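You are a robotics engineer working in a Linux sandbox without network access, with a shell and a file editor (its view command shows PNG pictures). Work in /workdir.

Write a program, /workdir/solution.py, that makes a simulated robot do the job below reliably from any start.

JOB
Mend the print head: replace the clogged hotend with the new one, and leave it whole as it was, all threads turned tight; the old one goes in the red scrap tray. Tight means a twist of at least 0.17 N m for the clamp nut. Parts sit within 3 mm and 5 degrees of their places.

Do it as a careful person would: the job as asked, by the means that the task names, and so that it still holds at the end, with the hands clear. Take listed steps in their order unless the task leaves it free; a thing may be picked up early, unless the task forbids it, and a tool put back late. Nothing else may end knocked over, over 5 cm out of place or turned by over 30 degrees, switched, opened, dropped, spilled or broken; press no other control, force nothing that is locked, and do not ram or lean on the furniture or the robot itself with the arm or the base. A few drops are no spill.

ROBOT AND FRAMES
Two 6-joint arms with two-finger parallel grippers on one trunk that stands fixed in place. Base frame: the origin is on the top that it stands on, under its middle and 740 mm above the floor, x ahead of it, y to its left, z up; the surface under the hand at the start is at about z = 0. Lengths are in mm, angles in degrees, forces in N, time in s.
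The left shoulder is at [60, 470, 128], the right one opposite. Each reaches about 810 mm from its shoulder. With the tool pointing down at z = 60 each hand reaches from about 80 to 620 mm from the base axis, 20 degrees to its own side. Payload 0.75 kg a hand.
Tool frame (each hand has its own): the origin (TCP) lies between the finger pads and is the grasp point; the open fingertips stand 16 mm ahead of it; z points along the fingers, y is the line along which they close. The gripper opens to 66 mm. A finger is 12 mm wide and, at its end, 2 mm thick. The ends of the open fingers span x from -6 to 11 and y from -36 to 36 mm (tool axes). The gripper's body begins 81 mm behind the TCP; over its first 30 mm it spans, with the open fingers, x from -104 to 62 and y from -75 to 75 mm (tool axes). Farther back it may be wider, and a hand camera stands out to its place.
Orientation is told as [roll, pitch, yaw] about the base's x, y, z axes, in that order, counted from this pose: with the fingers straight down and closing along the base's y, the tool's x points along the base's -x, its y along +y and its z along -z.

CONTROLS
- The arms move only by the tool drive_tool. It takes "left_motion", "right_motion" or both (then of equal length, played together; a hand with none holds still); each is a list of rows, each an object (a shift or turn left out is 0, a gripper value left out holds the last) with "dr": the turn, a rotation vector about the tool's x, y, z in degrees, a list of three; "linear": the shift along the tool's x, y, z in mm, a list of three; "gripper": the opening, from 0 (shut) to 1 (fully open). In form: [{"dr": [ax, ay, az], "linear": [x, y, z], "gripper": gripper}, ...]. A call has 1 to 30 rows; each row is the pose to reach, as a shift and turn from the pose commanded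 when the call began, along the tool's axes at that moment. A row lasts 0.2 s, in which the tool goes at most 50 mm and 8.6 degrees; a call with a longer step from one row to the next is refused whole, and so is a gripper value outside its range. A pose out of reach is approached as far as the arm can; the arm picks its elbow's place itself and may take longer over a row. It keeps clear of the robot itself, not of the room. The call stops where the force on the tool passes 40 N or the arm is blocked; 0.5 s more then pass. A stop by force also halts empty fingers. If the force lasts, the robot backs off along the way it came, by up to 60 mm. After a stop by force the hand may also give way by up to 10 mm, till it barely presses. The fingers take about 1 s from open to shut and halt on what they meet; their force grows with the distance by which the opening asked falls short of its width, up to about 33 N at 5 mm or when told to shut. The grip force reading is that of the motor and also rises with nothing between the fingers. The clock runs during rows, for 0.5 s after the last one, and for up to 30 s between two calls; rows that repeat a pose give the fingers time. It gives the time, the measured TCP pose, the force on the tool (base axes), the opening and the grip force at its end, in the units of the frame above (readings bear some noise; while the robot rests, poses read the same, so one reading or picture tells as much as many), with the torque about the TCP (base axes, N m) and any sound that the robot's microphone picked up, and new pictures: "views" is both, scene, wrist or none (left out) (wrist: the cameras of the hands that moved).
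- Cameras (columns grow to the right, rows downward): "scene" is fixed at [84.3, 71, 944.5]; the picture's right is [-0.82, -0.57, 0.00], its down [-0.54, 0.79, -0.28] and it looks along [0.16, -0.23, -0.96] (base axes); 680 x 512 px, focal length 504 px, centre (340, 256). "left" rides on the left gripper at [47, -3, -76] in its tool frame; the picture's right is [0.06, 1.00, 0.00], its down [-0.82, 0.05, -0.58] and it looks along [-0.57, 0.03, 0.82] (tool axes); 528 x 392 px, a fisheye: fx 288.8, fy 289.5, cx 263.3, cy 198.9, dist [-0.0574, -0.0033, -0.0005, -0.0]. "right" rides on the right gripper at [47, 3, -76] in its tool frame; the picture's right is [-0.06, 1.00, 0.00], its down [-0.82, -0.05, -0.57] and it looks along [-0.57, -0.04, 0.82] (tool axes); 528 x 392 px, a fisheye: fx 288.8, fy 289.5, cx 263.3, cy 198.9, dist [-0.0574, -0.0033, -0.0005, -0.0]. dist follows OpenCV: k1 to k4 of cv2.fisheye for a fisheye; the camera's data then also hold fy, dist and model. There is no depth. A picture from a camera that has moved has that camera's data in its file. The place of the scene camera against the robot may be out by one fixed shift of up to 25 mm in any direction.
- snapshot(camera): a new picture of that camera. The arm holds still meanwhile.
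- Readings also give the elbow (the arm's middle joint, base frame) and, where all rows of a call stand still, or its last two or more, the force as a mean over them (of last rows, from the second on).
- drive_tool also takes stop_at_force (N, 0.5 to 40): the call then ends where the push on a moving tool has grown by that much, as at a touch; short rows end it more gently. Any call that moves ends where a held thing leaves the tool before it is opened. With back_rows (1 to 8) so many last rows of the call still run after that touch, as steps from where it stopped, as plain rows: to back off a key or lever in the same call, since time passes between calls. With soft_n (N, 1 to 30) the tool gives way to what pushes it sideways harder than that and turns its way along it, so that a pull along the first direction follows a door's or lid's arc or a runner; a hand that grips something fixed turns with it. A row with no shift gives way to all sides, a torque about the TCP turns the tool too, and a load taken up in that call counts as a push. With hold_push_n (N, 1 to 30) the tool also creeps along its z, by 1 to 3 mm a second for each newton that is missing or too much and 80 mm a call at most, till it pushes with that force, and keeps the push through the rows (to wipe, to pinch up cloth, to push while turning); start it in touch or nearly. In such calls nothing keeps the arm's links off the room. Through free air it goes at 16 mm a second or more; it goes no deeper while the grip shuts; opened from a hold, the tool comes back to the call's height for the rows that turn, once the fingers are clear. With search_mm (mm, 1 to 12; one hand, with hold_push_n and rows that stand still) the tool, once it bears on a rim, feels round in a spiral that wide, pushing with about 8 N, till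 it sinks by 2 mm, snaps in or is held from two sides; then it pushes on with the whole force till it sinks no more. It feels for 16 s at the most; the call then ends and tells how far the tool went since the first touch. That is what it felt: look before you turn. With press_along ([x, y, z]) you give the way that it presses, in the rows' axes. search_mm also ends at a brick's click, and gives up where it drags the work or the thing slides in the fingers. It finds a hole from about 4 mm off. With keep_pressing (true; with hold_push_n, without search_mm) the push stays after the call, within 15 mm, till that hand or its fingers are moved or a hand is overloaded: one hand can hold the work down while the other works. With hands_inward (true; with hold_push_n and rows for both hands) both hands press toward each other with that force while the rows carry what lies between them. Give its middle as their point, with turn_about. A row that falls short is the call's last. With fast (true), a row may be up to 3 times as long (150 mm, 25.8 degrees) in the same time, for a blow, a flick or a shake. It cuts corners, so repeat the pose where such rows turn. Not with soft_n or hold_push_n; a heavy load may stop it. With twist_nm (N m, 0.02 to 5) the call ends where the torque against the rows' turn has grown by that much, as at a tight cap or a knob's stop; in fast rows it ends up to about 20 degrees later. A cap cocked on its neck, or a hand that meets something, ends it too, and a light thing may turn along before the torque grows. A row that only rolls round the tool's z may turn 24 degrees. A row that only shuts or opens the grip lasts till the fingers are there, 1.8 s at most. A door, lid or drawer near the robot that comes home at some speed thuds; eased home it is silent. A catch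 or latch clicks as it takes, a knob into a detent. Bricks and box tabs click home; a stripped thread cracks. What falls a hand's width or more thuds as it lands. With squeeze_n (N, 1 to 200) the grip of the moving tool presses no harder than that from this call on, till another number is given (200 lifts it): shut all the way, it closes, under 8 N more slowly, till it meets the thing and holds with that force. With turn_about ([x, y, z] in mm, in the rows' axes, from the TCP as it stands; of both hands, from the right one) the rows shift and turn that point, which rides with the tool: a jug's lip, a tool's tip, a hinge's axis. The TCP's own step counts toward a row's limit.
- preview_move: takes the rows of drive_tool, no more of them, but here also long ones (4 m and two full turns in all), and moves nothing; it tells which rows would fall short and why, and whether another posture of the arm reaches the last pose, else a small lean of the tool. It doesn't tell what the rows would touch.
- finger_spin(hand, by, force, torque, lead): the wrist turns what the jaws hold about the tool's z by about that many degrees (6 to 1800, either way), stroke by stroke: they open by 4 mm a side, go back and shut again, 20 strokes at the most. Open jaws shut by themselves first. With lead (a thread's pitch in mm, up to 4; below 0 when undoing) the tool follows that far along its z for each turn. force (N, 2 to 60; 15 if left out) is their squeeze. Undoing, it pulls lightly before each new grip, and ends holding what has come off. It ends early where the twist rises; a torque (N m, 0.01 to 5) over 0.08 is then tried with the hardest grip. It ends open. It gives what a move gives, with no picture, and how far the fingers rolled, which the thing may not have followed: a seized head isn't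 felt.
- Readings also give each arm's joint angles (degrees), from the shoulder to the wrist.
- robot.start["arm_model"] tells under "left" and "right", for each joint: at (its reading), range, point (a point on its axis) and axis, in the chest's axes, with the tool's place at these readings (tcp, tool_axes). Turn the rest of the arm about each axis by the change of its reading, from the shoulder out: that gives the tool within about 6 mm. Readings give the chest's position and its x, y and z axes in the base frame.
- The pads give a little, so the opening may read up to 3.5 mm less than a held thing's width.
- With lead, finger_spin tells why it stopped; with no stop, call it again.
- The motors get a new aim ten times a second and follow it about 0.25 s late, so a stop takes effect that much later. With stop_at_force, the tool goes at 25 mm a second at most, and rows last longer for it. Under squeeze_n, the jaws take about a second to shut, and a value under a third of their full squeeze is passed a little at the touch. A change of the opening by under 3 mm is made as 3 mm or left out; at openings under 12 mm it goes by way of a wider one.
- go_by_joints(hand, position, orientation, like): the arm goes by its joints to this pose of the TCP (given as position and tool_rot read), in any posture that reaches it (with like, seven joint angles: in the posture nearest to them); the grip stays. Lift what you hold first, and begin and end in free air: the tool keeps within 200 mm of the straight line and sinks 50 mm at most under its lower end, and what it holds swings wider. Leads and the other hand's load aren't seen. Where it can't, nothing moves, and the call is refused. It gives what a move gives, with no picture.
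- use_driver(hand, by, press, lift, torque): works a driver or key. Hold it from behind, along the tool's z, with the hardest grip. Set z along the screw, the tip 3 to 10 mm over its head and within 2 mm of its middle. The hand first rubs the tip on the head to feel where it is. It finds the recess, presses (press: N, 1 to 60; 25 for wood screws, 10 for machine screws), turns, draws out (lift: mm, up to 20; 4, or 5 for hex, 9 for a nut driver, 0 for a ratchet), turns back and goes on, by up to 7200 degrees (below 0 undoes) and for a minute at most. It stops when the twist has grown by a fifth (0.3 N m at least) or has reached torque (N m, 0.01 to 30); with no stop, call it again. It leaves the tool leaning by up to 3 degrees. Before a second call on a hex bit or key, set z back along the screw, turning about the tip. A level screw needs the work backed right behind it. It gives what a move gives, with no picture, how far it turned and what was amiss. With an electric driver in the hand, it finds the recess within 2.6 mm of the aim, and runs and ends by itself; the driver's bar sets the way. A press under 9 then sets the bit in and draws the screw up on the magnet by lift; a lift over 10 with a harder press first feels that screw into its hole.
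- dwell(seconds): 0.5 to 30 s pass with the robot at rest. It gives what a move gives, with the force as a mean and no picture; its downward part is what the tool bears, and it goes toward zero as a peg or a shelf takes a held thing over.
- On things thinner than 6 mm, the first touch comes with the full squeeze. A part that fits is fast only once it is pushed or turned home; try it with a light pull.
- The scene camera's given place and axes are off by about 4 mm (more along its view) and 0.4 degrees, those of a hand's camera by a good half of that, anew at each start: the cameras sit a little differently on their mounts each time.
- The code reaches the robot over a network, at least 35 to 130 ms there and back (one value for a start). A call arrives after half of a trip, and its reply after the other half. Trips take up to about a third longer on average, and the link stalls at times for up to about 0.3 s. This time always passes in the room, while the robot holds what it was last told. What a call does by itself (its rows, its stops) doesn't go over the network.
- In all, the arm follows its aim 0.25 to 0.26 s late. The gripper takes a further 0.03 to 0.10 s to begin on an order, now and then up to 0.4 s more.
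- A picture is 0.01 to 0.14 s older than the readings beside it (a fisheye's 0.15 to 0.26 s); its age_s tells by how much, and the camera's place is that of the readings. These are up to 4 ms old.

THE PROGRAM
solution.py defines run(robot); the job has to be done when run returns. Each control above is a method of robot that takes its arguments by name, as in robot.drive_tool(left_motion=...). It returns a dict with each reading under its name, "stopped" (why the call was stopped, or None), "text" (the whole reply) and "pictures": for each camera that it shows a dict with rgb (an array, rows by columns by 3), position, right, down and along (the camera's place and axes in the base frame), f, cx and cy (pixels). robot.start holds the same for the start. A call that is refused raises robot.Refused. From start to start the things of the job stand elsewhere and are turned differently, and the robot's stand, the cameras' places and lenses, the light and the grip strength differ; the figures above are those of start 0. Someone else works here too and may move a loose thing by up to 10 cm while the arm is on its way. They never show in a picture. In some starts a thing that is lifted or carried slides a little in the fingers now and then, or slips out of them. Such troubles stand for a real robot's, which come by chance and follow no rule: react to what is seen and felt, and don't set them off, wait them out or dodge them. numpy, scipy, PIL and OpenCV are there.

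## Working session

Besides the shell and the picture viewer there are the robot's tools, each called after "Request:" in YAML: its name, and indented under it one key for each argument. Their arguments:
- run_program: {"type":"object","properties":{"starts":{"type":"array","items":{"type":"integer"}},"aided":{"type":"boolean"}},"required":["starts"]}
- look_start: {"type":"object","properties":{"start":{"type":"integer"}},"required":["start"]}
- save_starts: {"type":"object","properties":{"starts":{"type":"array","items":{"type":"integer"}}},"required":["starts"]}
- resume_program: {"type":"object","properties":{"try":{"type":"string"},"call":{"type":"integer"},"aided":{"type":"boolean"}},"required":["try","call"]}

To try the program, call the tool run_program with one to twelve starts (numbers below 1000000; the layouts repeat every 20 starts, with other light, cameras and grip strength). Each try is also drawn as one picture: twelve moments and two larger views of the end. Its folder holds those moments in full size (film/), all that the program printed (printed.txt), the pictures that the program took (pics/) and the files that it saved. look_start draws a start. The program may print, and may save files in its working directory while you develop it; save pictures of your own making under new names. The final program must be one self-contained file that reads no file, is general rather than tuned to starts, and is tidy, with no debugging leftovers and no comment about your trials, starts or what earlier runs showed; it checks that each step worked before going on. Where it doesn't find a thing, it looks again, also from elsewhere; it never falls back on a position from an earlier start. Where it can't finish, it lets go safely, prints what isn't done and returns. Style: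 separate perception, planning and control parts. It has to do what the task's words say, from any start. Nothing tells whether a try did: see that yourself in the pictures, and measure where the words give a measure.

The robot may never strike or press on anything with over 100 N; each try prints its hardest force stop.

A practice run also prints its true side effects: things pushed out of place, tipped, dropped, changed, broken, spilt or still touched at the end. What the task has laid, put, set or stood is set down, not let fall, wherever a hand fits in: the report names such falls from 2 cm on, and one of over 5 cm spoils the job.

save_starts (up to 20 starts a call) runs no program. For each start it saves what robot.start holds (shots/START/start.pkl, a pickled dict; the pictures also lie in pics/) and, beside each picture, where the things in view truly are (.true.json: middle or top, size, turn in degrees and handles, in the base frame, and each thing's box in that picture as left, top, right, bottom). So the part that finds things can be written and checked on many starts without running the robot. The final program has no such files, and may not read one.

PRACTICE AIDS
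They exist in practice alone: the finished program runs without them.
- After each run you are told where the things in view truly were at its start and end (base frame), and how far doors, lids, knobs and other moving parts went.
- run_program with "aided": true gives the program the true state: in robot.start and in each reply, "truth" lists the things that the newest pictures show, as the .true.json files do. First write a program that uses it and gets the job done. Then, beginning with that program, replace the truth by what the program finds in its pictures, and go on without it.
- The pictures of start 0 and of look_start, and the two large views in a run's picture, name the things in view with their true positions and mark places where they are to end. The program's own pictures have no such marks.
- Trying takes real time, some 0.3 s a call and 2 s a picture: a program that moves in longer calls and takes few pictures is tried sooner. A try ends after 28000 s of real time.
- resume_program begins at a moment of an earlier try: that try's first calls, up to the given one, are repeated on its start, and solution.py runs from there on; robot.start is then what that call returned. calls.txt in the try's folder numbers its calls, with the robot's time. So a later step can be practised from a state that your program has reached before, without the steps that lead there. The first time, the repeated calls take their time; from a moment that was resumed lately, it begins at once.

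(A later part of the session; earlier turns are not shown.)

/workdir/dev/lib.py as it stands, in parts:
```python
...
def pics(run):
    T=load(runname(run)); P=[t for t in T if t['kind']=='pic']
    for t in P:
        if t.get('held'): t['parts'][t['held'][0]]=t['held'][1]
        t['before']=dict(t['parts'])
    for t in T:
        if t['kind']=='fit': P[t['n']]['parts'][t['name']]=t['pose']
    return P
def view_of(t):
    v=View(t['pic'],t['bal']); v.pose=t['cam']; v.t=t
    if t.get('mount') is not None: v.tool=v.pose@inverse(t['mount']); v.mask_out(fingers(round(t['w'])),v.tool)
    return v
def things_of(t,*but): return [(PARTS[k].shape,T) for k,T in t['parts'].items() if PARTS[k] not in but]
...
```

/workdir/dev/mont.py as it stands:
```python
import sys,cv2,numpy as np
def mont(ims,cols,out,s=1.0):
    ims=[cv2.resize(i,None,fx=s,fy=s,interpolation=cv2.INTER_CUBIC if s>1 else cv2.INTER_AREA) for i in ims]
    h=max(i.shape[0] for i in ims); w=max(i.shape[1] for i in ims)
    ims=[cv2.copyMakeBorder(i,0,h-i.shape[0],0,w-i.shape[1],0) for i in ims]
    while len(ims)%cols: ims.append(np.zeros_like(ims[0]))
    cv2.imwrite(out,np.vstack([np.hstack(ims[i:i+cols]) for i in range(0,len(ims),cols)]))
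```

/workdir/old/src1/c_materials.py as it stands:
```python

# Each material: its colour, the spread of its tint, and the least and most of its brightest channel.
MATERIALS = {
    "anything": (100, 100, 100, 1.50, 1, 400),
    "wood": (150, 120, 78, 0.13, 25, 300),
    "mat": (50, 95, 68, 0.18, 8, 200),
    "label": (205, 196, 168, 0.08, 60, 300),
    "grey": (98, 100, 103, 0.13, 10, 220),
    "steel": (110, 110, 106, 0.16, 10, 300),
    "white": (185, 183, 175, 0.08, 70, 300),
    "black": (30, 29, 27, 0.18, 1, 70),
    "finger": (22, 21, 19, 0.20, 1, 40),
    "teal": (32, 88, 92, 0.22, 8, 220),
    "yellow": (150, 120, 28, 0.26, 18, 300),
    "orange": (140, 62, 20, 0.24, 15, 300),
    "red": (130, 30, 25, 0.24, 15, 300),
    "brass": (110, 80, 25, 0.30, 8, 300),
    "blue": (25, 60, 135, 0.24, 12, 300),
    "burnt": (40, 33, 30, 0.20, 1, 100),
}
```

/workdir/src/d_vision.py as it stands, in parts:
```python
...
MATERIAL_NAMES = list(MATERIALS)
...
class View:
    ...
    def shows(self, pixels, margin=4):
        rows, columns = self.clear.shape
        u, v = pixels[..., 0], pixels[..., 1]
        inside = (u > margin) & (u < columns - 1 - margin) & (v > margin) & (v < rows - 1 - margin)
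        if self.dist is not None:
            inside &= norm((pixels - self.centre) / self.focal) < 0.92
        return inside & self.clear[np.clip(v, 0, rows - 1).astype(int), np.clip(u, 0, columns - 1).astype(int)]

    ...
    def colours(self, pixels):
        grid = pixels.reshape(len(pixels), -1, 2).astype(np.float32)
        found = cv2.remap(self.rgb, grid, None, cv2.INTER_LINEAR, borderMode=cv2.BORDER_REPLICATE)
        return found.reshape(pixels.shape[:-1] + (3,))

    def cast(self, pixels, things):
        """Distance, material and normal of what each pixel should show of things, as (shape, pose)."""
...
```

View /workdir/runs/031_start144/film.png

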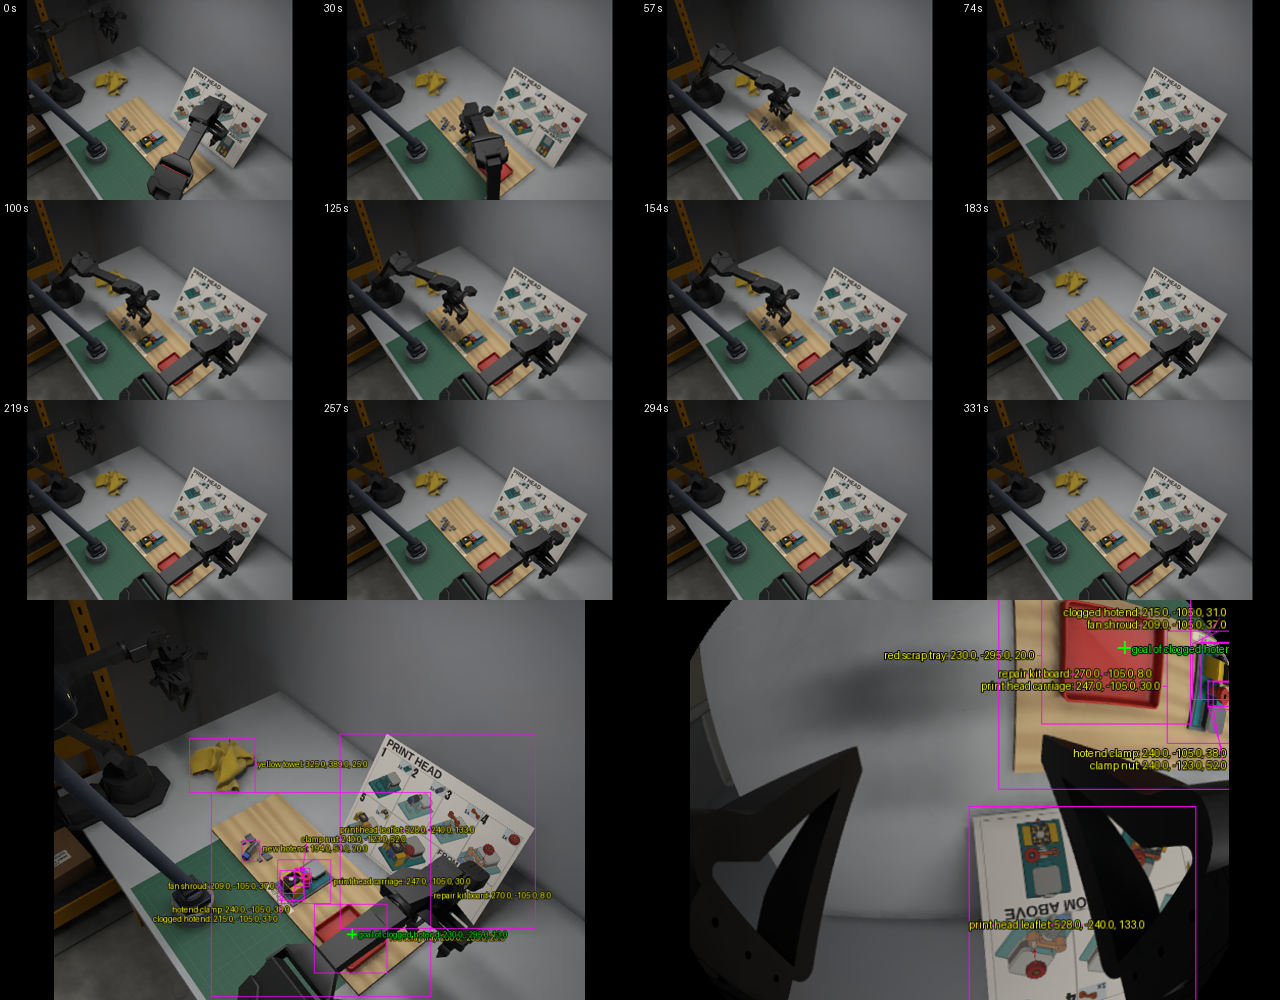

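```bash
cd /workdir && cat dev/show.py && python3 dev/show.py 031_start144 6 7 8 10; sed -n 55,75p runs/031_start144/dbg.txt | cut -c1-200
```

```text
exec(open('/workdir/dev/lib.py').read())
P=pics(sys.argv[1]); s=float(os.environ.get('S',1.5)); ims=[]
for a in sys.argv[2:]:
    t=P[int(a)]; v=view_of(t); c=os.environ.get('C'); z=os.environ.get('Z')
    crop=eval(c) if c else (carry(v.tool,(0,0,22)),int(z)) if z else None
    im=draw(v,things_of(t),s=s,crop=crop,edges=os.environ.get('E','1')=='1'); cv2.putText(im,a,(5,20),0,.7,(0,255,255),2); ims.append(im)
mont(ims,int(os.environ.get('N',2)),'/workdir/view/a.png')
== TASK take off fan shroud
      merits [0.51 0.18 0.51 0.51 0.17 0.51 0.08 0.06 0.14 0.51]
  look left 6 t 51.60 0.51 410.35 [-7.05 19.6   1.11  0.75  1.31  0.15]
mount 0.79 [ 1.2   1.77 -0.04  0.12 -0.16 -0.03]
mount 0.81 [ 1.2   1.85 -0.25  0.14 -0.17 -0.01]
      merits [0.04 0.04 0.02 0.02 0.02 0.02 0.02 0.01 0.02 0.04]
  look left 7 t 64.40 no kit
      merits [0.03 0.03 0.03 0.02 0.02 0.02 0.02 0.02 0.03 0.03]
  look left 8 t 67.90 no kit
SETBACK a pose is out of the left arm's reach
      merits [0.55 0.55 0.55 0.55 0.55 0.55 0.55]
  scene 9
      merits [0.17 0.17 0.17 0.17 0.17]
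      merits [0.06 0.06 0.07 0.04 0.18 0.07]
      merits [0.18 0.18 0.17 0.18 0.18 0.18 0.17]
      merits [0.18]
      merits [0.18]
      merits [0.18]
      merits []
  NOT SPOTTED scrap tray
      merits [0.5  0.49 0.5  0.5  0.5  0.49 0.5  0.51 0.48]
```

View /workdir/view/a.png

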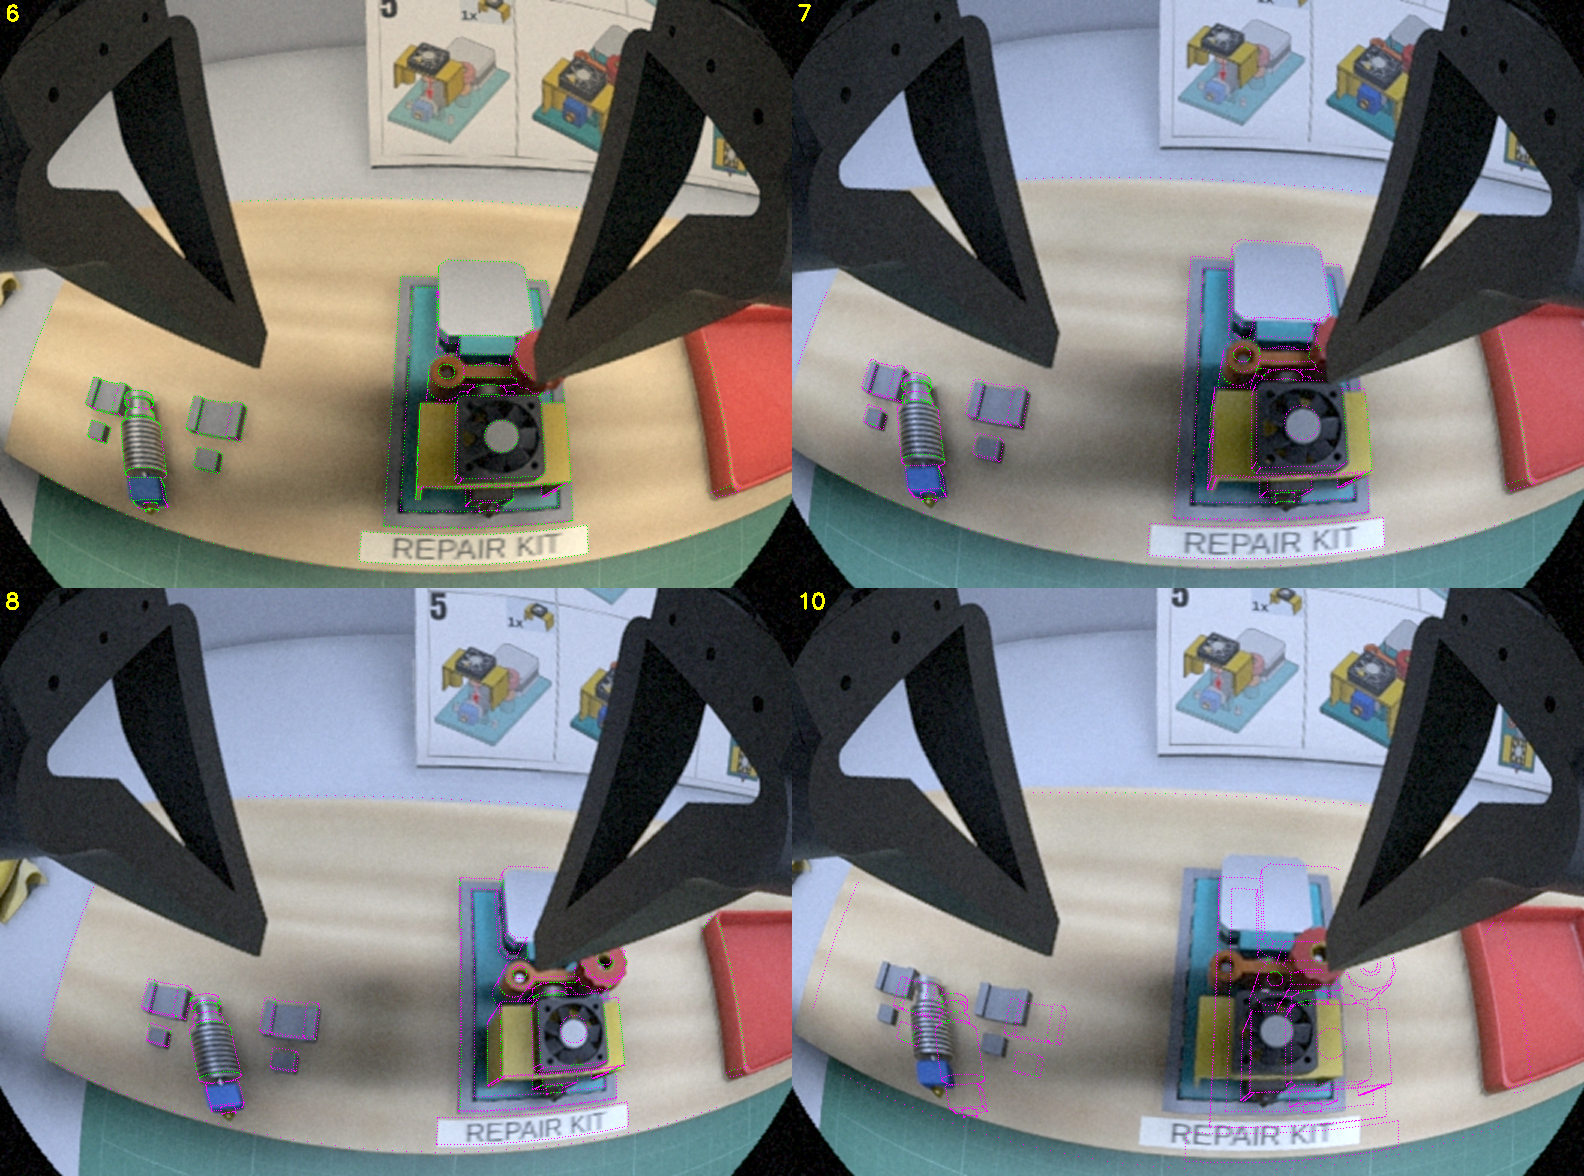

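```bash
cd /workdir && cat src/d_vision.py src/e_finding.py
```

```text
# =============================================================================
# Perception: pictures, colours, and fitting shapes to edges
# =============================================================================

MATERIAL_NAMES = list(MATERIALS)
MATERIAL_TABLE = np.array(list(MATERIALS.values()), float)
ANYTHING = MATERIAL_NAMES.index("anything")


def tint_of(rgb):
    """Red against green, blue against green, and brightness, all as logarithms."""
    logs = np.log(np.maximum(rgb, 0) + 10.0)
    return np.stack([logs[..., 0] - logs[..., 1], logs[..., 2] - logs[..., 1], logs.max(-1)], -1)


def likeness(rgb, material):
    """How well colours go with materials (0 to 1), whatever shade lies on them."""
    table, tint = MATERIAL_TABLE[material], tint_of(rgb)
    from_pale, stretch = tint[..., :2] - table[..., :2], table[..., 2:4] - table[..., :2]
    depth = np.clip((from_pale * stretch).sum(-1) / (stretch ** 2).sum(-1), 0, 1)
    shade = tint[..., 2] - np.clip(tint[..., 2], np.log(table[..., 5] + 10), np.log(table[..., 6] + 10))
    off = (norm(from_pale - depth[..., None] * stretch) / table[..., 4]) ** 2 + (shade / 0.35) ** 2
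    return 1 / (1 + off / 3) ** 2


class View:
    """One picture, with its lens and the pose of its camera."""

    def __init__(self, picture, balance=(1.0, 1.0, 1.0)):
        self.rgb = picture["rgb"].astype(np.float32) * np.float32(balance)
        self.focal = np.array([picture["f"], picture.get("fy", picture["f"])])
        self.centre = np.array([picture["cx"], picture["cy"]])
        self.dist = picture.get("dist") if picture.get("model") == "fisheye" else None
        self.told = shift(*picture["position"])
        axes = np.c_[picture["right"], picture["down"], picture["along"]]
        self.told[:3, :3] = Rotation.from_matrix(axes).as_matrix()
        self.pose = self.told.copy()
        self.clear = np.ones(self.rgb.shape[:2], bool)

    def _stretch(self, angle):
        return 1 + sum(k * angle ** (2 * i + 2) for i, k in enumerate(self.dist))

    def project(self, local):
        """Pixels of points given in the camera's frame."""
        if self.dist is None:
            return local[..., :2] / np.maximum(local[..., 2:], 1e-6) * self.focal + self.centre
        radius = np.maximum(norm(local[..., :2]), 1e-9)
        angle = np.arctan2(radius, local[..., 2])
        return local[..., :2] * (angle * self._stretch(angle) / radius)[..., None] * self.focal + self.centre

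    def rays(self, pixels):
        """Unit rays of pixels, in the camera's frame."""
        flat = (np.asarray(pixels, float) - self.centre) / self.focal
        if self.dist is None:
            return unit(np.concatenate([flat, np.ones_like(flat[..., :1])], -1))
        radius = angle = np.maximum(norm(flat), 1e-9)
        for _ in range(7):
            angle = radius / self._stretch(angle)
        return np.concatenate([flat * (np.sin(angle) / radius)[..., None], np.cos(angle)[..., None]], -1)

    def pixels(self, points):
        return self.project(carry(inverse(self.pose), points))

    def at_height(self, pixels, z):
        """Where the rays of pixels meet the level z."""
        rays = self.rays(pixels) @ self.pose[:3, :3].T
        return self.pose[:3, 3] + rays * (z - self.pose[2, 3]) / np.minimum(rays[..., 2:], -1e-3)

    def shows(self, pixels, margin=4):
        rows, columns = self.clear.shape
        u, v = pixels[..., 0], pixels[..., 1]
        inside = (u > margin) & (u < columns - 1 - margin) & (v > margin) & (v < rows - 1 - margin)
        if self.dist is not None:
            inside &= norm((pixels - self.centre) / self.focal) < 0.92
        return inside & self.clear[np.clip(v, 0, rows - 1).astype(int), np.clip(u, 0, columns - 1).astype(int)]

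    def mask_out(self, shape, pose):
        """Leave aside the pixels that this shape covers."""
        covered = np.zeros(self.clear.shape, np.uint8)
        for solid in shape.solids:
            points = np.linspace(solid.corners[:, None], solid.corners[None], 7).reshape(-1, 3)
            outline = cv2.convexHull(self.pixels(carry(pose, points)).round().astype(np.int32))
            cv2.fillConvexPoly(covered, outline, 1)
        self.clear &= cv2.dilate(covered, np.ones((5, 5), np.uint8)) == 0

    def colours(self, pixels):
        grid = pixels.reshape(len(pixels), -1, 2).astype(np.float32)
        found = cv2.remap(self.rgb, grid, None, cv2.INTER_LINEAR, borderMode=cv2.BORDER_REPLICATE)
        return found.reshape(pixels.shape[:-1] + (3,))

    def cast(self, pixels, things):
        """Distance, material and normal of what each pixel should show of things, as (shape, pose)."""
        rays = self.rays(pixels)
        distance = np.full(len(rays), np.inf)
        material, normal = np.full(len(rays), ANYTHING), np.zeros((len(rays), 3))
        for shape, pose in things:
            camera = inverse(pose) @ self.pose
            origin, local = camera[:3, 3], rays @ camera[:3, :3].T
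            for solid in shape.solids:
                toward = solid.middle - origin
                near = np.flatnonzero(toward @ toward - (local @ toward) ** 2 < solid.radius ** 2)
                if len(near):
                    reach, entered = solid.hit(origin, local[near])
                    nearer = reach < distance[near]
                    near = near[nearer]
                    distance[near], normal[near] = reach[nearer], solid.normals[entered[nearer]] @ pose[:3, :3].T
                    material[near] = MATERIAL_NAMES.index(solid.material)
        return distance, material, normal


class Edges:
    """A shape's visible edge points in one view, each with the picture's edges that it may belong to."""

    STEP = 0.5

    def __init__(self, view, shape, pose, others, reach):
        self.view = view
        local = inverse(view.pose) @ pose
        if reach <= 3 and view.focal[0] / norm(local[:3, 3]) > 1.5:
            shape = shape.detailed
        facing = np.einsum("nij,nj->ni", shape.sides, inverse(local)[:3, 3] - shape.points) > 0
        index = np.flatnonzero((facing[:, 0] != facing[:, 1]) | (shape.sharp & facing[:, 0]))
        points = carry(local, shape.points[index])
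        pixels = view.project(points)
        keep = view.shows(pixels) & (points[:, 2] > 5)
        index, points, pixels = index[keep], points[keep], pixels[keep]
        things = [(shape, pose)] + list(others)
        keep = view.cast(pixels, things)[0] > norm(points) - 0.6
        index, points, pixels = index[keep], points[keep], pixels[keep]
        along = view.project(points + 0.1 * shape.tangents[index] @ local[:3, :3].T) - pixels
        self.index, self.points, self.pixels = index, shape.points[index], pixels
        self.across = unit(along) @ np.array([[0.0, 1.0], [-1.0, 0.0]])
        if not len(index):
            self.weights, self.places, self.merits = np.zeros(0), np.zeros((0, 1)), np.zeros((0, 1))
            return
        beside = pixels + np.array([-2.2, -0.5, 0.5, 2.2])[:, None, None] * self.across
        _, material, normal = (np.split(found, 4) for found in view.cast(beside.reshape(-1, 2), things))
        alone = np.where((material[0] == material[1]) & (material[2] == material[3]), 1.0, 0.25)
        distinct = np.where(material[1] != material[2], 1.0, np.where(norm(normal[1] - normal[2]) > 0.5, 0.3, 0.02))
        self.weights = shape.weights[index] * np.minimum(norm(along) * 5, 1.0) * alone * distinct
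        self._search(unit(along), material[1], material[2], reach)

    def _search(self, along, before, after, reach):
        """Find the steps in colour across each edge point and rate them."""
        steps = np.arange(-reach - 3, reach + 3.01, self.STEP)
        lines = (self.pixels[:, None, None] + steps[:, None, None] * self.across[:, None, None]
                 + np.array([-1.5, -0.5, 0.5, 1.5])[:, None] * along[:, None, None])
        profile = self.view.colours(lines).mean(2)
        smooth = gaussian_filter1d(profile, 1.0, axis=1)
        slope = norm(gaussian_filter1d(profile, 1.2, axis=1, order=1))
        left, middle, right = slope[:, 3:-5], slope[:, 4:-4], slope[:, 5:-3]
        peak = (middle > left) & (middle >= right)
        places = steps[4:-4] + self.STEP * np.clip((right - left) / (4 * middle - 2 * left - 2 * right + 1e-6), -1, 1)
        contrast = middle / np.sqrt(smooth[:, 4:-4].mean(-1) + 25)
        match = likeness(smooth[:, :-8], before[:, None]) * likeness(smooth[:, 8:], after[:, None])
        merits = peak * contrast ** 2 / (contrast ** 2 + 0.3 ** 2) * (0.03 + 0.97 * np.sqrt(match))
        merits *= self.view.shows(lines[:, 4:-4, 1], 1)
        best = np.argsort(-merits, 1)[:, :5]
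        self.places, self.merits = np.take_along_axis(places, best, 1), np.take_along_axis(merits, best, 1)

    def moved(self, pose):
        """How far each point lies across its edge from where it was sampled, with the shape at this pose."""
        return ((self.view.pixels(carry(pose, self.points)) - self.pixels) * self.across).sum(1)

    def pulls(self, moved, blur):
        """Each point's distance to its likeliest edge, and how much that counts."""
        misses = self.places - moved[:, None]
        votes = self.merits / (1 + (misses / blur) ** 2) ** 2
        best = np.arange(len(votes)), votes.argmax(1)
        return misses[best], votes[best] * self.weights


class Fit:
    """The pose at which a shape's edges lie best on those of the views.

    slack is how far the pose may be from the guess, along and about the axes of the pivot.
    score is the share of the expected edges that were found, support their number, and
    spread the covariance that is left along and about the pivot's axes.
    """

    def __init__(self, views, shape, guess, slack, others=(), reaches=(10, 4), pivot=None, start=None):
        pivot = guess if pivot is None else pivot
        mount = inverse(pivot) @ guess
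        prior = np.diag(1 / np.square(np.asarray(slack, float)))
        state = np.zeros(6) if start is None else to_vector(inverse(pivot) @ start @ inverse(mount))

        def posed(vector):
            return pivot @ to_pose(vector) @ mount

        def moved(vector):
            return [edges.moved(posed(vector)) for edges in self.edges]

        for reach in reaches:
            self.edges = [Edges(view, shape, posed(state), others, reach) for view in views]
            rates = np.stack([np.concatenate(moved(state + 0.01 * axis)) for axis in np.eye(6)], 1) / 0.01
            for blur in np.geomspace(reach, 1.5, 8):
                pulls = [edges.pulls(offsets, blur) for edges, offsets in zip(self.edges, moved(state))]
                misses, votes = map(np.concatenate, zip(*pulls))
                weighted = rates.T * votes / blur ** 2
                sureness = weighted @ rates + prior
                state = state + np.linalg.solve(sureness, weighted @ misses - prior @ state)
        self.pose, self.state, self.misses, self.votes = posed(state), state, misses, votes
        self.support = votes.sum()
        self.score = self.support / (sum(edges.weights.sum() for edges in self.edges) + 3)
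        self.spread = np.linalg.inv(sureness)



# =============================================================================
# Perception: finding the things
# =============================================================================

BENCH_X, BENCH_Y = (-320.0, 150.0), (-400.0, 400.0)
HEAD_X, HEAD_Y = (-55.0, 65.0), (-38.0, 38.0)
BACKGROUNDS = ("wood", "mat", "grey")
CONVINCING, SURE = 0.18, 0.27   # the merit that a fit needs where the thing is expected, and elsewhere
BEYOND_DOUBT = 0.45


def colour_balance(rgb):
    """Gains for red, green and blue that make the greys in a picture grey, and then the wood like wood."""
    colours = rgb[::2, ::2].reshape(-1, 3).astype(float)
    colours = colours[(colours.min(1) > 20) & (colours.max(1) > 50) & (colours.max(1) < 250)]
    gains = np.ones(3)
    for colour, spread in (((100, 100, 100), 0.3), ((149, 124, 87), 0.2)):
        ratios = colours * gains / np.array(colour)
        ratios = ratios / ratios[:, 1:2]
        alike = ratios[norm(np.log(ratios)) < spread]
        if len(alike) > 1000:
            gains = gains / np.median(alike, 0)
    return gains


def coloured(view, material):
    """Which pixels show this material rather than the bench."""
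    rgb = cv2.GaussianBlur(view.rgb, (0, 0), 0.8)
    like, *rivals = (likeness(rgb, MATERIAL_NAMES.index(name)) for name in (material, *BACKGROUNDS))
    return (like > 0.4) & (like >= np.max(rivals, 0)) & view.clear


def patches(view, part, others):
    """Pixels of each patch that has the part's colour and about its size, and belongs to nothing known."""
    mask = binary_opening(coloured(view, part.colours[0]), np.ones((3, 3)))
    pixels = np.argwhere(mask)[:, ::-1]
    expected = view.cast(pixels, others)[1]
    keep = view.shows(pixels) & ((expected == ANYTHING) | (likeness(view.rgb[mask], expected) < 0.4))
    if not keep.any():
        return []
    mask[mask] = keep
    points = view.at_height(pixels[keep], 20)
    distances = norm(points - view.pose[:3, 3])
    possible = (distances < part.sight) & ((part.name == KIT.name) | within(points, BENCH_X, BENCH_Y))
    bridge = 1 + int((6 if part.grips else 30) * view.focal[0] / view.pose[2, 3])
    labels = cv2.connectedComponents(cv2.dilate(mask.astype(np.uint8), np.ones((bridge, bridge), np.uint8)))[1][mask]
    oddness = np.abs(np.log(np.bincount(labels, (distances / view.focal[0]) ** 2) / part.patch + 1e-9))
    found = [pixels[keep][labels == label] for label in np.argsort(oddness)
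             if oddness[label] < 1.6 and possible[labels == label].mean() > 0.6]
    return [patch[::len(patch) // 150 + 1] for patch in found[:8]]


def rendering(view, shape, pose, others):
    """Sample pixels that should show the shape, and the material of each."""
    corners = np.clip(view.pixels(carry(pose, shape.points[::3])), 0, view.clear.shape[::-1])
    count = 90 if PLANK in shape.solids else 28
    pixels = np.stack(np.meshgrid(*np.linspace(corners.min(0), corners.max(0), count).T), -1).reshape(-1, 2)
    pixels = pixels[view.shows(pixels)]
    distance, material, _ = view.cast(pixels, [(shape, pose)])
    seen = np.isfinite(distance)
    seen[seen] = view.cast(pixels[seen], others)[0] > distance[seen] - 1
    return pixels[seen], material[seen]


def colour_match(view, shape, pose, others):
    """How well the picture has the shape's colours where it should, each material counting alike (0 to 1)."""
    pixels, materials = rendering(view, shape, pose, others)
    if len(pixels) < 20:
        return 0.0
    weights = 1 / (np.bincount(materials)[materials] + 0.1 * len(pixels))
    return np.average(likeness(view.colours(pixels), materials), weights=weights)


def rated_fit(view, shape, guess, slack, others, reaches=(10, 5, 3), **options):
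    """A fit, with a merit that rates edges and colours together."""
    fit = Fit([view], shape, guess, slack, others, reaches, **options)
    fit.merit = fit.score * colour_match(view, shape, fit.pose, others)
    return fit


def best(fits, least=0.0):
    """The best of these fits if it has this merit, else None."""
    fits = [fit for fit in fits if fit]
    dbg("      merits", np.array([fit.merit for fit in fits]))  #DEV
    return max((fit for fit in fits if fit.merit > least), key=lambda fit: fit.merit, default=None)


def fit_near(view, part, guess, slack, others, pivot=None):
    """Fit a part that should be within a few times slack of the guess."""
    pivot = guess if pivot is None else pivot
    nudges = [np.zeros(6)] + [sign * axis * slack for axis in np.eye(6) for sign in (-1, 1)
                              if axis @ slack >= axis @ (3, 3, 3, 8, 8, 8)]
    starts = [pivot @ to_pose(nudge) @ inverse(pivot) @ guess for nudge in nudges]
    fits = (rated_fit(view, part.shape, guess, slack, others, pivot=pivot, start=start) for start in starts)
    return best(fits, CONVINCING * part.clarity)


def laid(part, stance, x, y, yaw=0.0):
    """The part's pose when it lies on the board or the table."""
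    level = BOARD_TOP if part.name != KIT.name and within(np.array([x, y]), BOARD_X, BOARD_Y) else 0.0
    return shift(x, y, level - carry(stance, part.shape.corners)[:, 2].min()) @ turn(z=yaw) @ stance


def aimed(view, part, pose, pixel, others):
    """The pose, shifted on the level till the part's colour would be centred on the pixel."""
    middle = carry(pose, part.shape.corners).mean(0)
    pose = shift(*(view.at_height(pixel, middle[2]) - middle)) @ pose
    pixels, materials = rendering(view, part.shape, pose, others)
    marked = pixels[np.isin(materials, [MATERIAL_NAMES.index(name) for name in part.colours])]
    if not len(marked):
        return pose
    wanted, drawn = view.at_height(np.array([pixel, marked.mean(0)]), middle[2])
    return shift(*(wanted - drawn)) @ pose


def share_in_view(view, shape, pose, others=()):
    """How much of the shape is in the picture and not hidden by other things."""
    points = carry(pose, shape.skin)
    pixels = view.pixels(points)
    return np.mean(view.shows(pixels) & (view.cast(pixels, others)[0] > norm(points - view.pose[:3, 3]) - 8))


def climb(rating, pose, stride):
    """Shift and turn the pose on the level, in shorter and shorter strides, while that raises its rating."""
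    top, step = rating(pose), 2 * stride
    while step >= stride / 4:
        tried = [shift(*pose[:3, 3] + (x, y, 0)) @ turn(z=0.6 * yaw) @ turn(*turn_of(pose))
                 for x, y, yaw in step * np.vstack([np.eye(3), -np.eye(3)])]
        values = [rating(other) for other in tried]
        if max(values) > top + 0.005:
            top, pose = max(values), tried[np.argmax(values)]
        else:
            step /= 2
    return pose


def fit_at_patch(view, part, patch, others):
    """Fit a part that lies on the patch in any stance and heading; on the print head it may lie high and aslant."""
    place, behind = view.at_height(patch.mean(0), 25), view.cast(patch, others)[0]
    rises, slack = (0,), (6, 6, 4, 6, 6, 10) if part.grips else (12, 12, 2 if part is TRAY else 12, 0.6, 0.6, 10)
    if part.grips and within(place, HEAD_X, HEAD_Y):
        rises, slack = (8, 22, 36), (6, 6, 7, 15, 15, 10)

    def promise(pose):
        covered = np.mean(view.cast(patch, [(part.shape, pose)])[0] < behind + 1)
        return covered * colour_match(view, part.shape, pose, others) ** 2

    fits = []
    for stance in part.stances:
        poses = [aimed(view, part, shift(z=rise) @ laid(part, stance, *place[:2], yaw), patch.mean(0), others)
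                 for rise, yaw in product(rises, ALL_ROUND)]
        poses = [climb(promise, pose, slack[0]) for pose in sorted(poses, key=promise)[-3 if part.grips else -6:]]
        rough = best((rated_fit(view, part.shape, pose, slack, others) for pose in poses), 0.1)
        if rough and share_in_view(view, part.shape, rough.pose, others) > 0.45:
            fits += [rough, fit_near(view, part, rough.pose, slack, others)]
    return best(fits)


def search(view, part, others):
    """The best fit of the part at any patch of its colour."""
    fits = []
    for patch in patches(view, part, others):
        fits.append(fit_at_patch(view, part, patch, others))
        if best(fits, BEYOND_DOUBT):
            break
    return best(fits, SURE * part.clarity)


def sighting(view, part, guess, slack, others, doubted=False):
    """The part's fit near the guess; one elsewhere has to be much better to count."""
    near = guess is not None and fit_near(view, part, guess, slack, others)
    if near and near.merit > 0.33 and not doubted:
        return near
    found = search(view, part, others)
    if near and found and gap(near.pose, found.pose)[0] > 45 and found.merit < 1.7 * near.merit:
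        return near
    return best([near, found])


def fit_kit(view, tool, others):
    """Fit the kit in a hand's picture, about the tool; search more widely where that comes out poor."""
    fit = rated_fit(view, KIT.shape, np.eye(4), (2, 2, 2, 1, 1, 1), others, (8, 3), pivot=tool)
    if fit.merit > 0.33 and norm(fit.state) < 2.5:
        return fit
    starts = [view.pose @ turn(x, y) @ inverse(view.pose) for x, y in product((0, -4, 4), repeat=2)]
    fits = (rated_fit(view, KIT.shape, np.eye(4), (8, 8, 8, 4, 4, 4), others, (24, 12, 6, 3), pivot=tool, start=start)
            for start in starts + [fit.pose])
    return best(fits, CONVINCING)


def fit_fingers(view, opening):
    """Fit the fingers in a view whose camera has about its pose on the tool."""
    def fit_from(starts):
        fits = (Fit([view], fingers(opening), np.eye(4), (3, 3, 3, 0.2, 0.2, 0.2), (), (10, 5, 2), view.pose, start)
                for start in starts)
        return max(fits, key=lambda fit: fit.score)

    rough = fit_from(shift(*view.pose[:3, :2] @ step) for step in product(range(-9, 10, 3), repeat=2))
    return fit_from(shift(*step) @ rough.pose for step in [np.zeros(3), *2 * np.eye(3), *-2 * np.eye(3)])


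def fit_mount(views, mount):
    """The camera's true pose on the tool, from views of the fingers by their opening; None if these disagree."""
    for view in views.values():
        view.pose = mount
    found = [fit_fingers(view, opening) for opening, view in views.items()]
    for fit in found: dbg("mount", fit.score, fit.state)  #DEV
    states = np.array([fit.state for fit in found])
    if min(fit.score for fit in found) < 0.45 or np.ptp(states, axis=0).max() > 0.8:
        return None
    return mount @ inverse(to_pose(states.mean(0)))


def is_bare(view, part, pose, others):
    """Whether only wood shows where the part is to stand."""
    footprint = cv2.convexHull(carry(pose, part.shape.corners)[:, :2].astype(np.float32))[:, 0]
    patch = Shape([slab("wood", cv2.boxPoints(cv2.minAreaRect(footprint)), (BOARD_TOP, BOARD_TOP + 1))])
    pixels, materials = rendering(view, patch, np.eye(4), others)
    return len(pixels) < 20 or np.mean(likeness(view.colours(pixels), materials) < 0.15) < 0.15


def nearest_twin(part, pose, like):
    """Of the poses in which the part looks the same, the one turned least from like."""
    return min((pose @ twin for twin in part.twins), key=lambda twin: gap(twin, like)[1])


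def seat_for(part, pose):
    """The part's seat, turned as little from this pose as the part allows."""
    return part.seat @ turn(z=heading(pose[:3, 0])) if part is NUT else nearest_twin(part, part.seat, pose)


def is_mounted(part, pose):
    """Whether a part with this pose is in its seat or on the pins that lead there."""
    off = difference(pose, seat_for(part, pose))
    return norm(off[:2]) < 5 and -5 < off[2] < part.entry + 1 and norm(off[3:]) < 20


class Bench:
    """Where the things are, as far as known; what a hand holds is not listed."""

    def __init__(self):
        self.poses = {KIT: np.eye(4), **{part: part.seat for part in (SHROUD, NUT, CLAMP, OLD)}}
        self.fastened, self.lost = set(), {}
        self.helping_hand = []

    def take(self, part):
        del self.poses[part]
        self.lost.pop(part, None)

    def lose(self, part, last):
        """Forget where the part is, but not where it was last."""
        self.poses.pop(part, None)
        self.lost[part] = last

    def things(self, *but):
        return [(part.shape, pose) for part, pose in self.poses.items() if part not in but]

    def whereabouts(self, part):
        """One of "head", "tray" and "bench", or None where the part's place is not known."""
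        if part not in self.poses:
            return None
        middle = carry(self.poses[part], part.shape.corners).mean(0)
        if within(middle, HEAD_X, HEAD_Y):
            return "head"
        if TRAY in self.poses and within(carry(inverse(self.poses[TRAY]), middle), (-45, 45), (-55, 55)):
            return "tray"
        return "bench"

    def is_home(self, part):
        """Whether the part sits in its seat, and is fast there if it can be; a hotend stays free to roll."""
        off = difference(self.poses[part], seat_for(part, self.poses[part]))
        if part in (NUT, SHROUD):
            return norm(off[:3]) < 2.5 and part in self.fastened
        return norm(off[:3]) < 2.2 and norm(off[4:]) < 4 and abs(off[3]) < (15 if part is NEW else 4)

    def kit_as_built(self):
        """The kit together with the parts that are on the print head."""
        solids = [solid.moved(pose) for part, pose in self.poses.items() for solid in part.shape.solids
                  if part is KIT or self.whereabouts(part) == "head"]
        return replace(KIT, shape=Shape(solids))
```

```bash
cd /workdir && cat dev/lib.py && cat src/c_materials.py && cat > dev/t_bal.py <<'EOF'
exec(open('/workdir/dev/lib.py').read())
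import glob
W=MATERIAL_NAMES.index('wood')
for d in sorted(glob.glob('/workdir/runs/0[23][0179]_*')):
    name=os.path.basename(d)
    if int(name[:3])<27: continue
    try: P=pics(name)
    except Exception as e: print(name,e); continue
    out=[]
    for side in ('scene','left','right'):
        G=[];B=[]
        for t in [t for t in P if t['side']==side][:4]:
            v=view_of(t); th=things_of(t)
            px=np.stack(np.meshgrid(np.arange(5,v.rgb.shape[1],8),np.arange(5,v.rgb.shape[0],8)),-1).reshape(-1,2).astype(float); px=px[v.shows(px)]
            m=v.cast(px,th)[1]; c=v.colours(px[m==W])/t['bal']
            r=c/np.array([149,124,87]); r=r/r[:,1:2]
            G.append(-np.log(np.median(r,0))[[0,2]]); B.append(np.log(t['bal'])[[0,2]])
        out.append(f"{side[0]} true {np.median(G,0).round(2)} first {(B[0]-np.median(G,0)).round(2)} last {(B[-1]-np.median(G,0)).round(2)}")
    print(name[4:].ljust(9),' | '.join(' '.join(o.split()) for o in out))
EOF
python3 dev/t_bal.py
```

```text
import glob as _g, pickle, sys, time, json
for _f in sorted(_g.glob('/workdir/src/*.py')): exec(compile(open(_f).read(),_f,'exec'))
sys.path.insert(0,'/workdir/dev')
from mont import mont
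np.set_printoptions(precision=2,suppress=True,linewidth=220)
def trace(*a,**k): pass
def dbg(*a): pass
def load(run):
    out=[]
    with open(f'/workdir/runs/{run}/trace.pkl','rb') as f:
        try:
            while True: out.append(pickle.load(f))
        except EOFError: return out
def draw(view,things,s=3,crop=None,gamma=.7,edges=True):
    im=(255*(np.clip(view.rgb[...,::-1],0,255)/255.)**gamma).astype(np.uint8)
    im=cv2.resize(im,None,fx=s,fy=s,interpolation=cv2.INTER_CUBIC)
    for i,(sh,po) in enumerate(things if edges else []):
        e=Edges(view,sh,po,things[:i]+things[i+1:],2)
        if not len(e.index): continue
        m,v=e.pulls(np.zeros(len(e.index)),1.5); v=v/np.maximum(e.weights,1e-6)
        for p,vv in zip(e.pixels,v):
            q=((p+.5)*s-.5).round().astype(int); im[q[1]:q[1]+1+(s>3),q[0]:q[0]+1+(s>3)]=(0,255,0) if vv>.25 else (255,0,255)
    if crop is not None:
        c,h=crop; h=np.broadcast_to(h,2); c=view.pixels(np.array(c,float)); im=cv2.getRectSubPix(im,(int(2*h[0]*s)|1,int(2*h[1]*s)|1),tuple(map(float,(c*s).round())))
    return im[::-1,::-1].copy()
def plot(series,out,cols=3,size=(400,300)):
    ims=[]
    for title,curves in series:
        im=np.full((size[1],size[0],3),255,np.uint8); al=np.vstack([np.c_[x,y] for x,y in curves]); lo,hi=al.min(0),al.max(0)
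        for k,(x,y) in enumerate(curves):
            p=((np.c_[x,y]-lo)/(hi-lo+1e-9)*[size[0]-20,-(size[1]-50)]+[10,size[1]-10]).astype(np.int32); c=[(200,0,0),(0,0,200),(0,150,0),(0,0,0)][k%4]
            cv2.polylines(im,[p],False,c,1,cv2.LINE_AA); [cv2.circle(im,tuple(map(int,q)),2,c,-1) for q in p]
        cv2.putText(im,f'{title} x {lo[0]:.2f}..{hi[0]:.2f} y {lo[1]:.2f}..{hi[1]:.2f}',(5,15),0,.45,(0,0,0),1,cv2.LINE_AA); ims.append(im)
    mont(ims,cols,out)
def views(run,*tags):
    out=[]
    for t in load(run):
        if t['kind']=='pic' and (t['tag'] in tags or not tags):
            v=View(t['pic'],t['bal']); v.pose=t['cam']; v.t=t; v.key=t['tag']
            if t.get('mount') is not None: v.mask_out(fingers(t['w']),v.pose@inverse(t['mount']))
            out.append(v)
    return out
def rect(v,axes,lo,hi,level,s=10,pose=np.eye(4),gamma=.6,grid=5):
    a,b=np.meshgrid(np.arange(lo[0],hi[0],1/s),np.arange(hi[1],lo[1],-1/s)); P=np.full(a.shape+(3,),float(level)); P[...,axes[0]]=a; P[...,axes[1]]=b
    im=v.colours(v.pixels(carry(pose,P))); im=(255*(np.clip(im[...,::-1],0,255)/255.)**gamma).astype(np.uint8).copy()
    for g in range(int(np.ceil(lo[0]/grid)*grid),int(hi[0]),grid):
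        cv2.putText(im,str(g),(int((g-lo[0])*s)-10,12),0,.4,(0,255,255))
        for h in range(int(np.ceil(lo[1]/grid)*grid),int(hi[1]),grid):
            cv2.circle(im,(int((g-lo[0])*s),int((hi[1]-h)*s)),1,(0,255,255),-1); cv2.putText(im,str(h),(0,int((hi[1]-h)*s)+4),0,.4,(0,255,255))
    return im
def fit_camera(view,shape,slack=(8,8,8,4,4,4),reaches=(24,12,6,3),pose=np.eye(4)):
    f=Fit([view],shape,pose,slack,reaches=reaches,pivot=view.pose)
    view.pose=pose@inverse(f.pose)@view.pose
    return f
def moved(solids,pose):
    out=[]
    for s in solids:
        n=len(s.corners)//2; c=carry(pose,s.corners); out.append(Solid(s.material,c[:n],c[n:],smooth=not s.sharp[-1],outlined=s.outlined))
    return out
_t=open('/workdir/dev/fitlib.py').read(); exec(_t[_t.index('def bundle'):])
ORIGIN={n:o for o,ns in {(290,-55):(0,1,2,8,10,11,12,17,18),(240,-105):(3,4,7,14,15,19),(240,-55):(5,),(190,-55):(6,13,16),(240,-5):(9,)}.items() for n in ns}
PARTS={p.name:p for p in (KIT,TRAY,SHROUD,NUT,CLAMP,OLD,NEW)}
import os
def runname(r): return sorted(os.listdir('/workdir/runs'))[-1] if r=='-' else r if '_' in r else [d for d in sorted(os.listdir('/workdir/runs')) if d.endswith('_start'+r)][-1]
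def pics(run):
    T=load(runname(run)); P=[t for t in T if t['kind']=='pic']
    for t in P:
        if t.get('held'): t['parts'][t['held'][0]]=t['held'][1]
        t['before']=dict(t['parts'])
    for t in T:
        if t['kind']=='fit': P[t['n']]['parts'][t['name']]=t['pose']
    return P
def view_of(t):
    v=View(t['pic'],t['bal']); v.pose=t['cam']; v.t=t
    if t.get('mount') is not None: v.tool=v.pose@inverse(t['mount']); v.mask_out(fingers(round(t['w'])),v.tool)
    return v
def things_of(t,*but): return [(PARTS[k].shape,T) for k,T in t['parts'].items() if PARTS[k] not in but]
def rawpic(path):
    p=json.load(open(path+'.json')); p['rgb']=cv2.imread(path+'.png')[...,::-1].copy(); return p


# =============================================================================
# The things of the job
# =============================================================================

# Each material: its tint (see tint_of) under sheen and at its deepest, the spread about that
# stretch of tints, and the least and the most of its brightest channel.
MATERIALS = {
    "anything": (0.00, 0.00, 0.01, 0.00, 1.50, 1, 400),
    "wood": (0.11, -0.23, 0.19, -0.36, 0.09, 25, 300),
    "mat": (-0.25, -0.15, -0.50, -0.21, 0.09, 8, 200),
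    "label": (0.04, -0.12, 0.05, -0.16, 0.07, 60, 300),
    "grey": (-0.02, 0.03, 0.04, -0.07, 0.11, 10, 220),
    "steel": (0.00, 0.00, 0.06, -0.12, 0.20, 10, 300),
    "white": (0.00, -0.02, 0.02, -0.07, 0.08, 70, 300),
    "black": (0.00, 0.00, 0.06, -0.10, 0.16, 1, 90),
    "shadow": (0.00, 0.00, 0.20, -0.25, 0.20, 1, 30),
    "finger": (0.00, 0.00, 0.08, -0.12, 0.18, 1, 75),
    "burnt": (0.05, -0.03, 0.16, -0.12, 0.18, 1, 100),
    "teal": (-0.32, 0.00, -0.95, 0.08, 0.12, 8, 220),
    "yellow": (0.14, -0.58, 0.19, -1.35, 0.13, 18, 300),
    "orange": (0.44, -0.28, 0.74, -0.80, 0.16, 15, 300),
    "bore": (0.20, -0.10, 0.70, -0.60, 0.22, 1, 60),
    "red": (0.65, -0.06, 1.25, -0.22, 0.19, 15, 300),
    "brass": (0.15, -0.40, 0.28, -0.90, 0.22, 8, 300),
    "blue": (-0.18, 0.36, -0.65, 0.64, 0.15, 12, 300),
}
start1    s true [ 0. -0.03] first [0. 0.] last [0. 0.] | l true [ 0.01 -0.04] first [-0. 0.01] last [-0. 0.02] | r true [ 0.06 -0.03] first [ 0. -0.] last [0. 0.01]
start13   s true [-0.02 0.01] first [0. 0.] last [0. 0.] | l true [ 0.04 -0.02] first [-0. 0.] last [-0.01 0.01] | r true [0. 0.02] first [ 0.01 -0.02] last [0. 0.]
start6    s true [-0.01 0.02] first [ 0. -0.] last [-0. -0.] | l true [-0.05 0.04] first [-0. 0.] last [-0.01 0.01] | r true [-0.02 0.03] first [ 0.01 -0.02] last [ 0. -0.]
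numpy/_core/fromnumeric.py:3860: RuntimeWarning: Mean of empty slice.
  return _methods._mean(a, axis=axis, dtype=dtype,
numpy/_core/_methods.py:144: RuntimeWarning: invalid value encountered in scalar divide
  ret = ret.dtype.type(ret / rcount)
Traceback (most recent call last):
  File "/workdir/dev/t_bal.py", line 18, in <module>
    out.append(f"{side[0]} true {np.median(G,0).round(2)} first {(B[0]-np.median(G,0)).round(2)} last {(B[-1]-np.median(G,0)).round(2)}")
                                                                  ~^^^
IndexError: list index out of range
```

```bash
cd /workdir && sed -i 's/^        out.append(f"{side\[0\]} true/        if B: out.append(f"{side[0]} true/' dev/t_bal.py && python3 dev/t_bal.py 2>&1 | sed 's/true //g; s/first //g; s/last //g'
```

```text
/workdir/dev/t_bal.py:16: RuntimeWarning: divide by zero encountered in divide
  r=c/np.array([149,124,87]); r=r/r[:,1:2]
/workdir/dev/t_bal.py:16: RuntimeWarning: invalid value encountered in divide
  r=c/np.array([149,124,87]); r=r/r[:,1:2]
start1    s [ 0. -0.03] [0. 0.] [0. 0.] | l [ 0.01 -0.04] [-0. 0.01] [-0. 0.02] | r [ 0.06 -0.03] [ 0. -0.] [0. 0.01]
start13   s [-0.02 0.01] [0. 0.] [0. 0.] | l [ 0.04 -0.02] [-0. 0.] [-0.01 0.01] | r [0. 0.02] [ 0.01 -0.02] [0. 0.]
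start6    s [-0.01 0.02] [ 0. -0.] [-0. -0.] | l [-0.05 0.04] [-0. 0.] [-0.01 0.01] | r [-0.02 0.03] [ 0.01 -0.02] [ 0. -0.]
start8    s [-0.04 0.05] [0. 0.] [0. 0.] | l [0.01 0.02] [-0.01 0.01] [-0.01 0.02]
start29   s [ 0.07 -0.03] [0. 0.] [0. 0.] | l [-0.01 0.03] [-0. 0.01] [-0.01 0.02] | r [0. 0.03] [ 0.01 -0. ] [0. 0.01]
start32   s [-0. 0.03] [-0. 0.] [-0. 0.] | l [-0.01 0.06] [-0. 0.01] [-0.01 0.02] | r [0.01 0.06] [ 0. -0.01] [-0. 0.]
start34   s [ 0.03 -0.01] [-0. -0.] [-0. 0.] | l [-0.02 -0. ] [-0.01 0. ] [-0.01 0.01] | r [-0.01 0.03] [ 0. -0.] [-0. 0.]
start37   s [0.01 0.04] [0. 0.] [0. 0.] | l [-0. 0.05] [-0.01 0.01] [-0.01 0.02] | r [-0. 0.05] [-0. -0.] [-0. 0.01]
start6    s [-0.01 0.02] [0. 0.] [0. 0.] | l [-0.05 0.04] [-0. 0.] [-0.01 0.01] | r [-0.02 0.02] [ 0. -0.02] [-0. -0.]
start8    s [-0.04 0.05] [ 0. -0.] [ 0. -0.] | l [0.01 0.02] [-0.01 0.01] [-0.01 0.01] | r [0.01 0.04] [-0. 0.] [-0. 0.]
start29   s [ 0.06 -0.03] [0. 0.] [0.01 0. ] | l [-0.01 0.03] [-0. 0.01] [-0.01 0.02] | r [0. 0.03] [ 0.01 -0. ] [0. 0.01]
start32   s [-0. 0.03] [-0. -0.] [ 0. -0.] | l [-0.01 0.06] [-0. 0.01] [-0.01 0.02] | r [0.01 0.06] [ 0. -0.01] [-0. 0.]
start40   s [-0.03 0.01] [ 0. -0.] [-0. 0.] | l [-0.03 0.02] [-0.01 0.01] [-0.01 0.01] | r [ 0.01 -0. ] [ 0. -0.01] [-0. 0.]
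start43   
start50   s [-0.02 0.02] [ 0. -0.] [ 0. -0.] | l [-0.02 -0.01] [-0. 0.01] [-0.01 0.01] | r [-0.02 0.02] [ 0. -0.] [-0. 0.]
start59   s [nan nan] [nan nan] [nan nan] | l [ 0.04 -0.02] [ 0.01 -0.01] [-0. 0.02] | r [-0.01 0.02] [ 0.01 -0.02] [-0. 0.]
start74   s [ 0.02 -0.02] [0. 0.] [0. 0.] | l [-0.02 -0. ] [-0. 0.] [-0.01 0.01] | r [ 0.01 -0.02] [ 0.01 -0.02] [-0. 0.]
start95   s [0.04 nan] [-0. nan] [ 0. nan] | l [-0.03 0.02] [-0. 0.01] [-0.01 0.01] | r [-0.05 0.03] [ 0. -0.01] [-0. 0.]
start123  s [0.01 0. ] [ 0. -0.] [0. 0.] | l [ 0.02 -0.01] [-0.02 0.04] [-0.01 0.02] | r [-0.03 0.02] [ 0.01 -0.02] [-0. 0.]
start144  s [nan nan] [nan nan] [nan nan] | l [ 0.13 -0.09] [ 0.01 -0.01] [-0.15 0.29] | r [ 0.02 -0.04] [ 0.01 -0.01] [0.01 0.01]
start165  s [ 0.05 -0.06] [-0. -0.] [-0. -0.] | l [ 0.03 -0.05] [-0. 0.02] [-0.01 0.03] | r [ nan -0.03] [ nan -0.02] [nan 0.]
start186  s [0.01 0.04] [ 0. -0.] [ 0. -0.] | l [-0. 0.06] [-0.01 0.01] [-0.01 0.02] | r [-0.03 0.09] [ 0.01 -0.03] [-0. 0.]
start207  s [-0.02 nan] [ 0. nan] [ 0. nan] | l [ 0.02 -0.02] [0.01 0.01] [-0.01 0.02] | r [-0.09 0.07] [ 0.01 -0.01] [-0. 0.01]
start231  s [-0. 0.03] [-0. 0.] [0. 0.] | l [-0.04 0.02] [-0.01 0.01] [-0.01 0.01] | r [-0.08 0.09] [ 0.01 -0.01] [-0. 0.01]
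start253  s [-0.03 0.03] [-0. -0.] [-0. -0.] | l [-0.03 0.01] [0.01 0. ] [-0.01 0.01] | r [-0.04 0.01] [ 0.02 -0.02] [-0. 0.01]
start276  s [ 0.02 -0.05] [0. 0.] [0. 0.] | l [ 0.02 -0.05] [0. 0.] [-0.01 0.02] | r [-0. -0.02] [ 0.01 -0.02] [-0. 0.01]
start298  s [-0.02 nan] [ 0. nan] [ 0. nan] | l [ 0.01 -0.01] [-0.01 0. ] [-0.01 0. ] | r [-0.02 0.02] [-0. 0.] [-0.01 0.02]
start43   s [-0.01 -0. ] [ 0. -0.] [ 0. -0.] | l [-0.01 -0. ] [-0.01 0.02] [-0.01 0.02] | r [-0. 0.03] [ 0. -0.01] [-0. 0.]
start61   s [ 0.03 -0.07] [ 0. -0.] [ 0. -0.] | l [ 0.01 -0.02] [-0. 0.01] [-0.01 0.01] | r [-0.03 -0.01] [ 0. -0.] [-0. 0.]
start82   s [0. 0.02] [-0. -0.] [-0. 0.] | l [-0.05 0.05] [-0.01 0.01] [-0.01 0.01] | r [-0.04 0.07] [ 0. -0.01] [-0. -0.]
```

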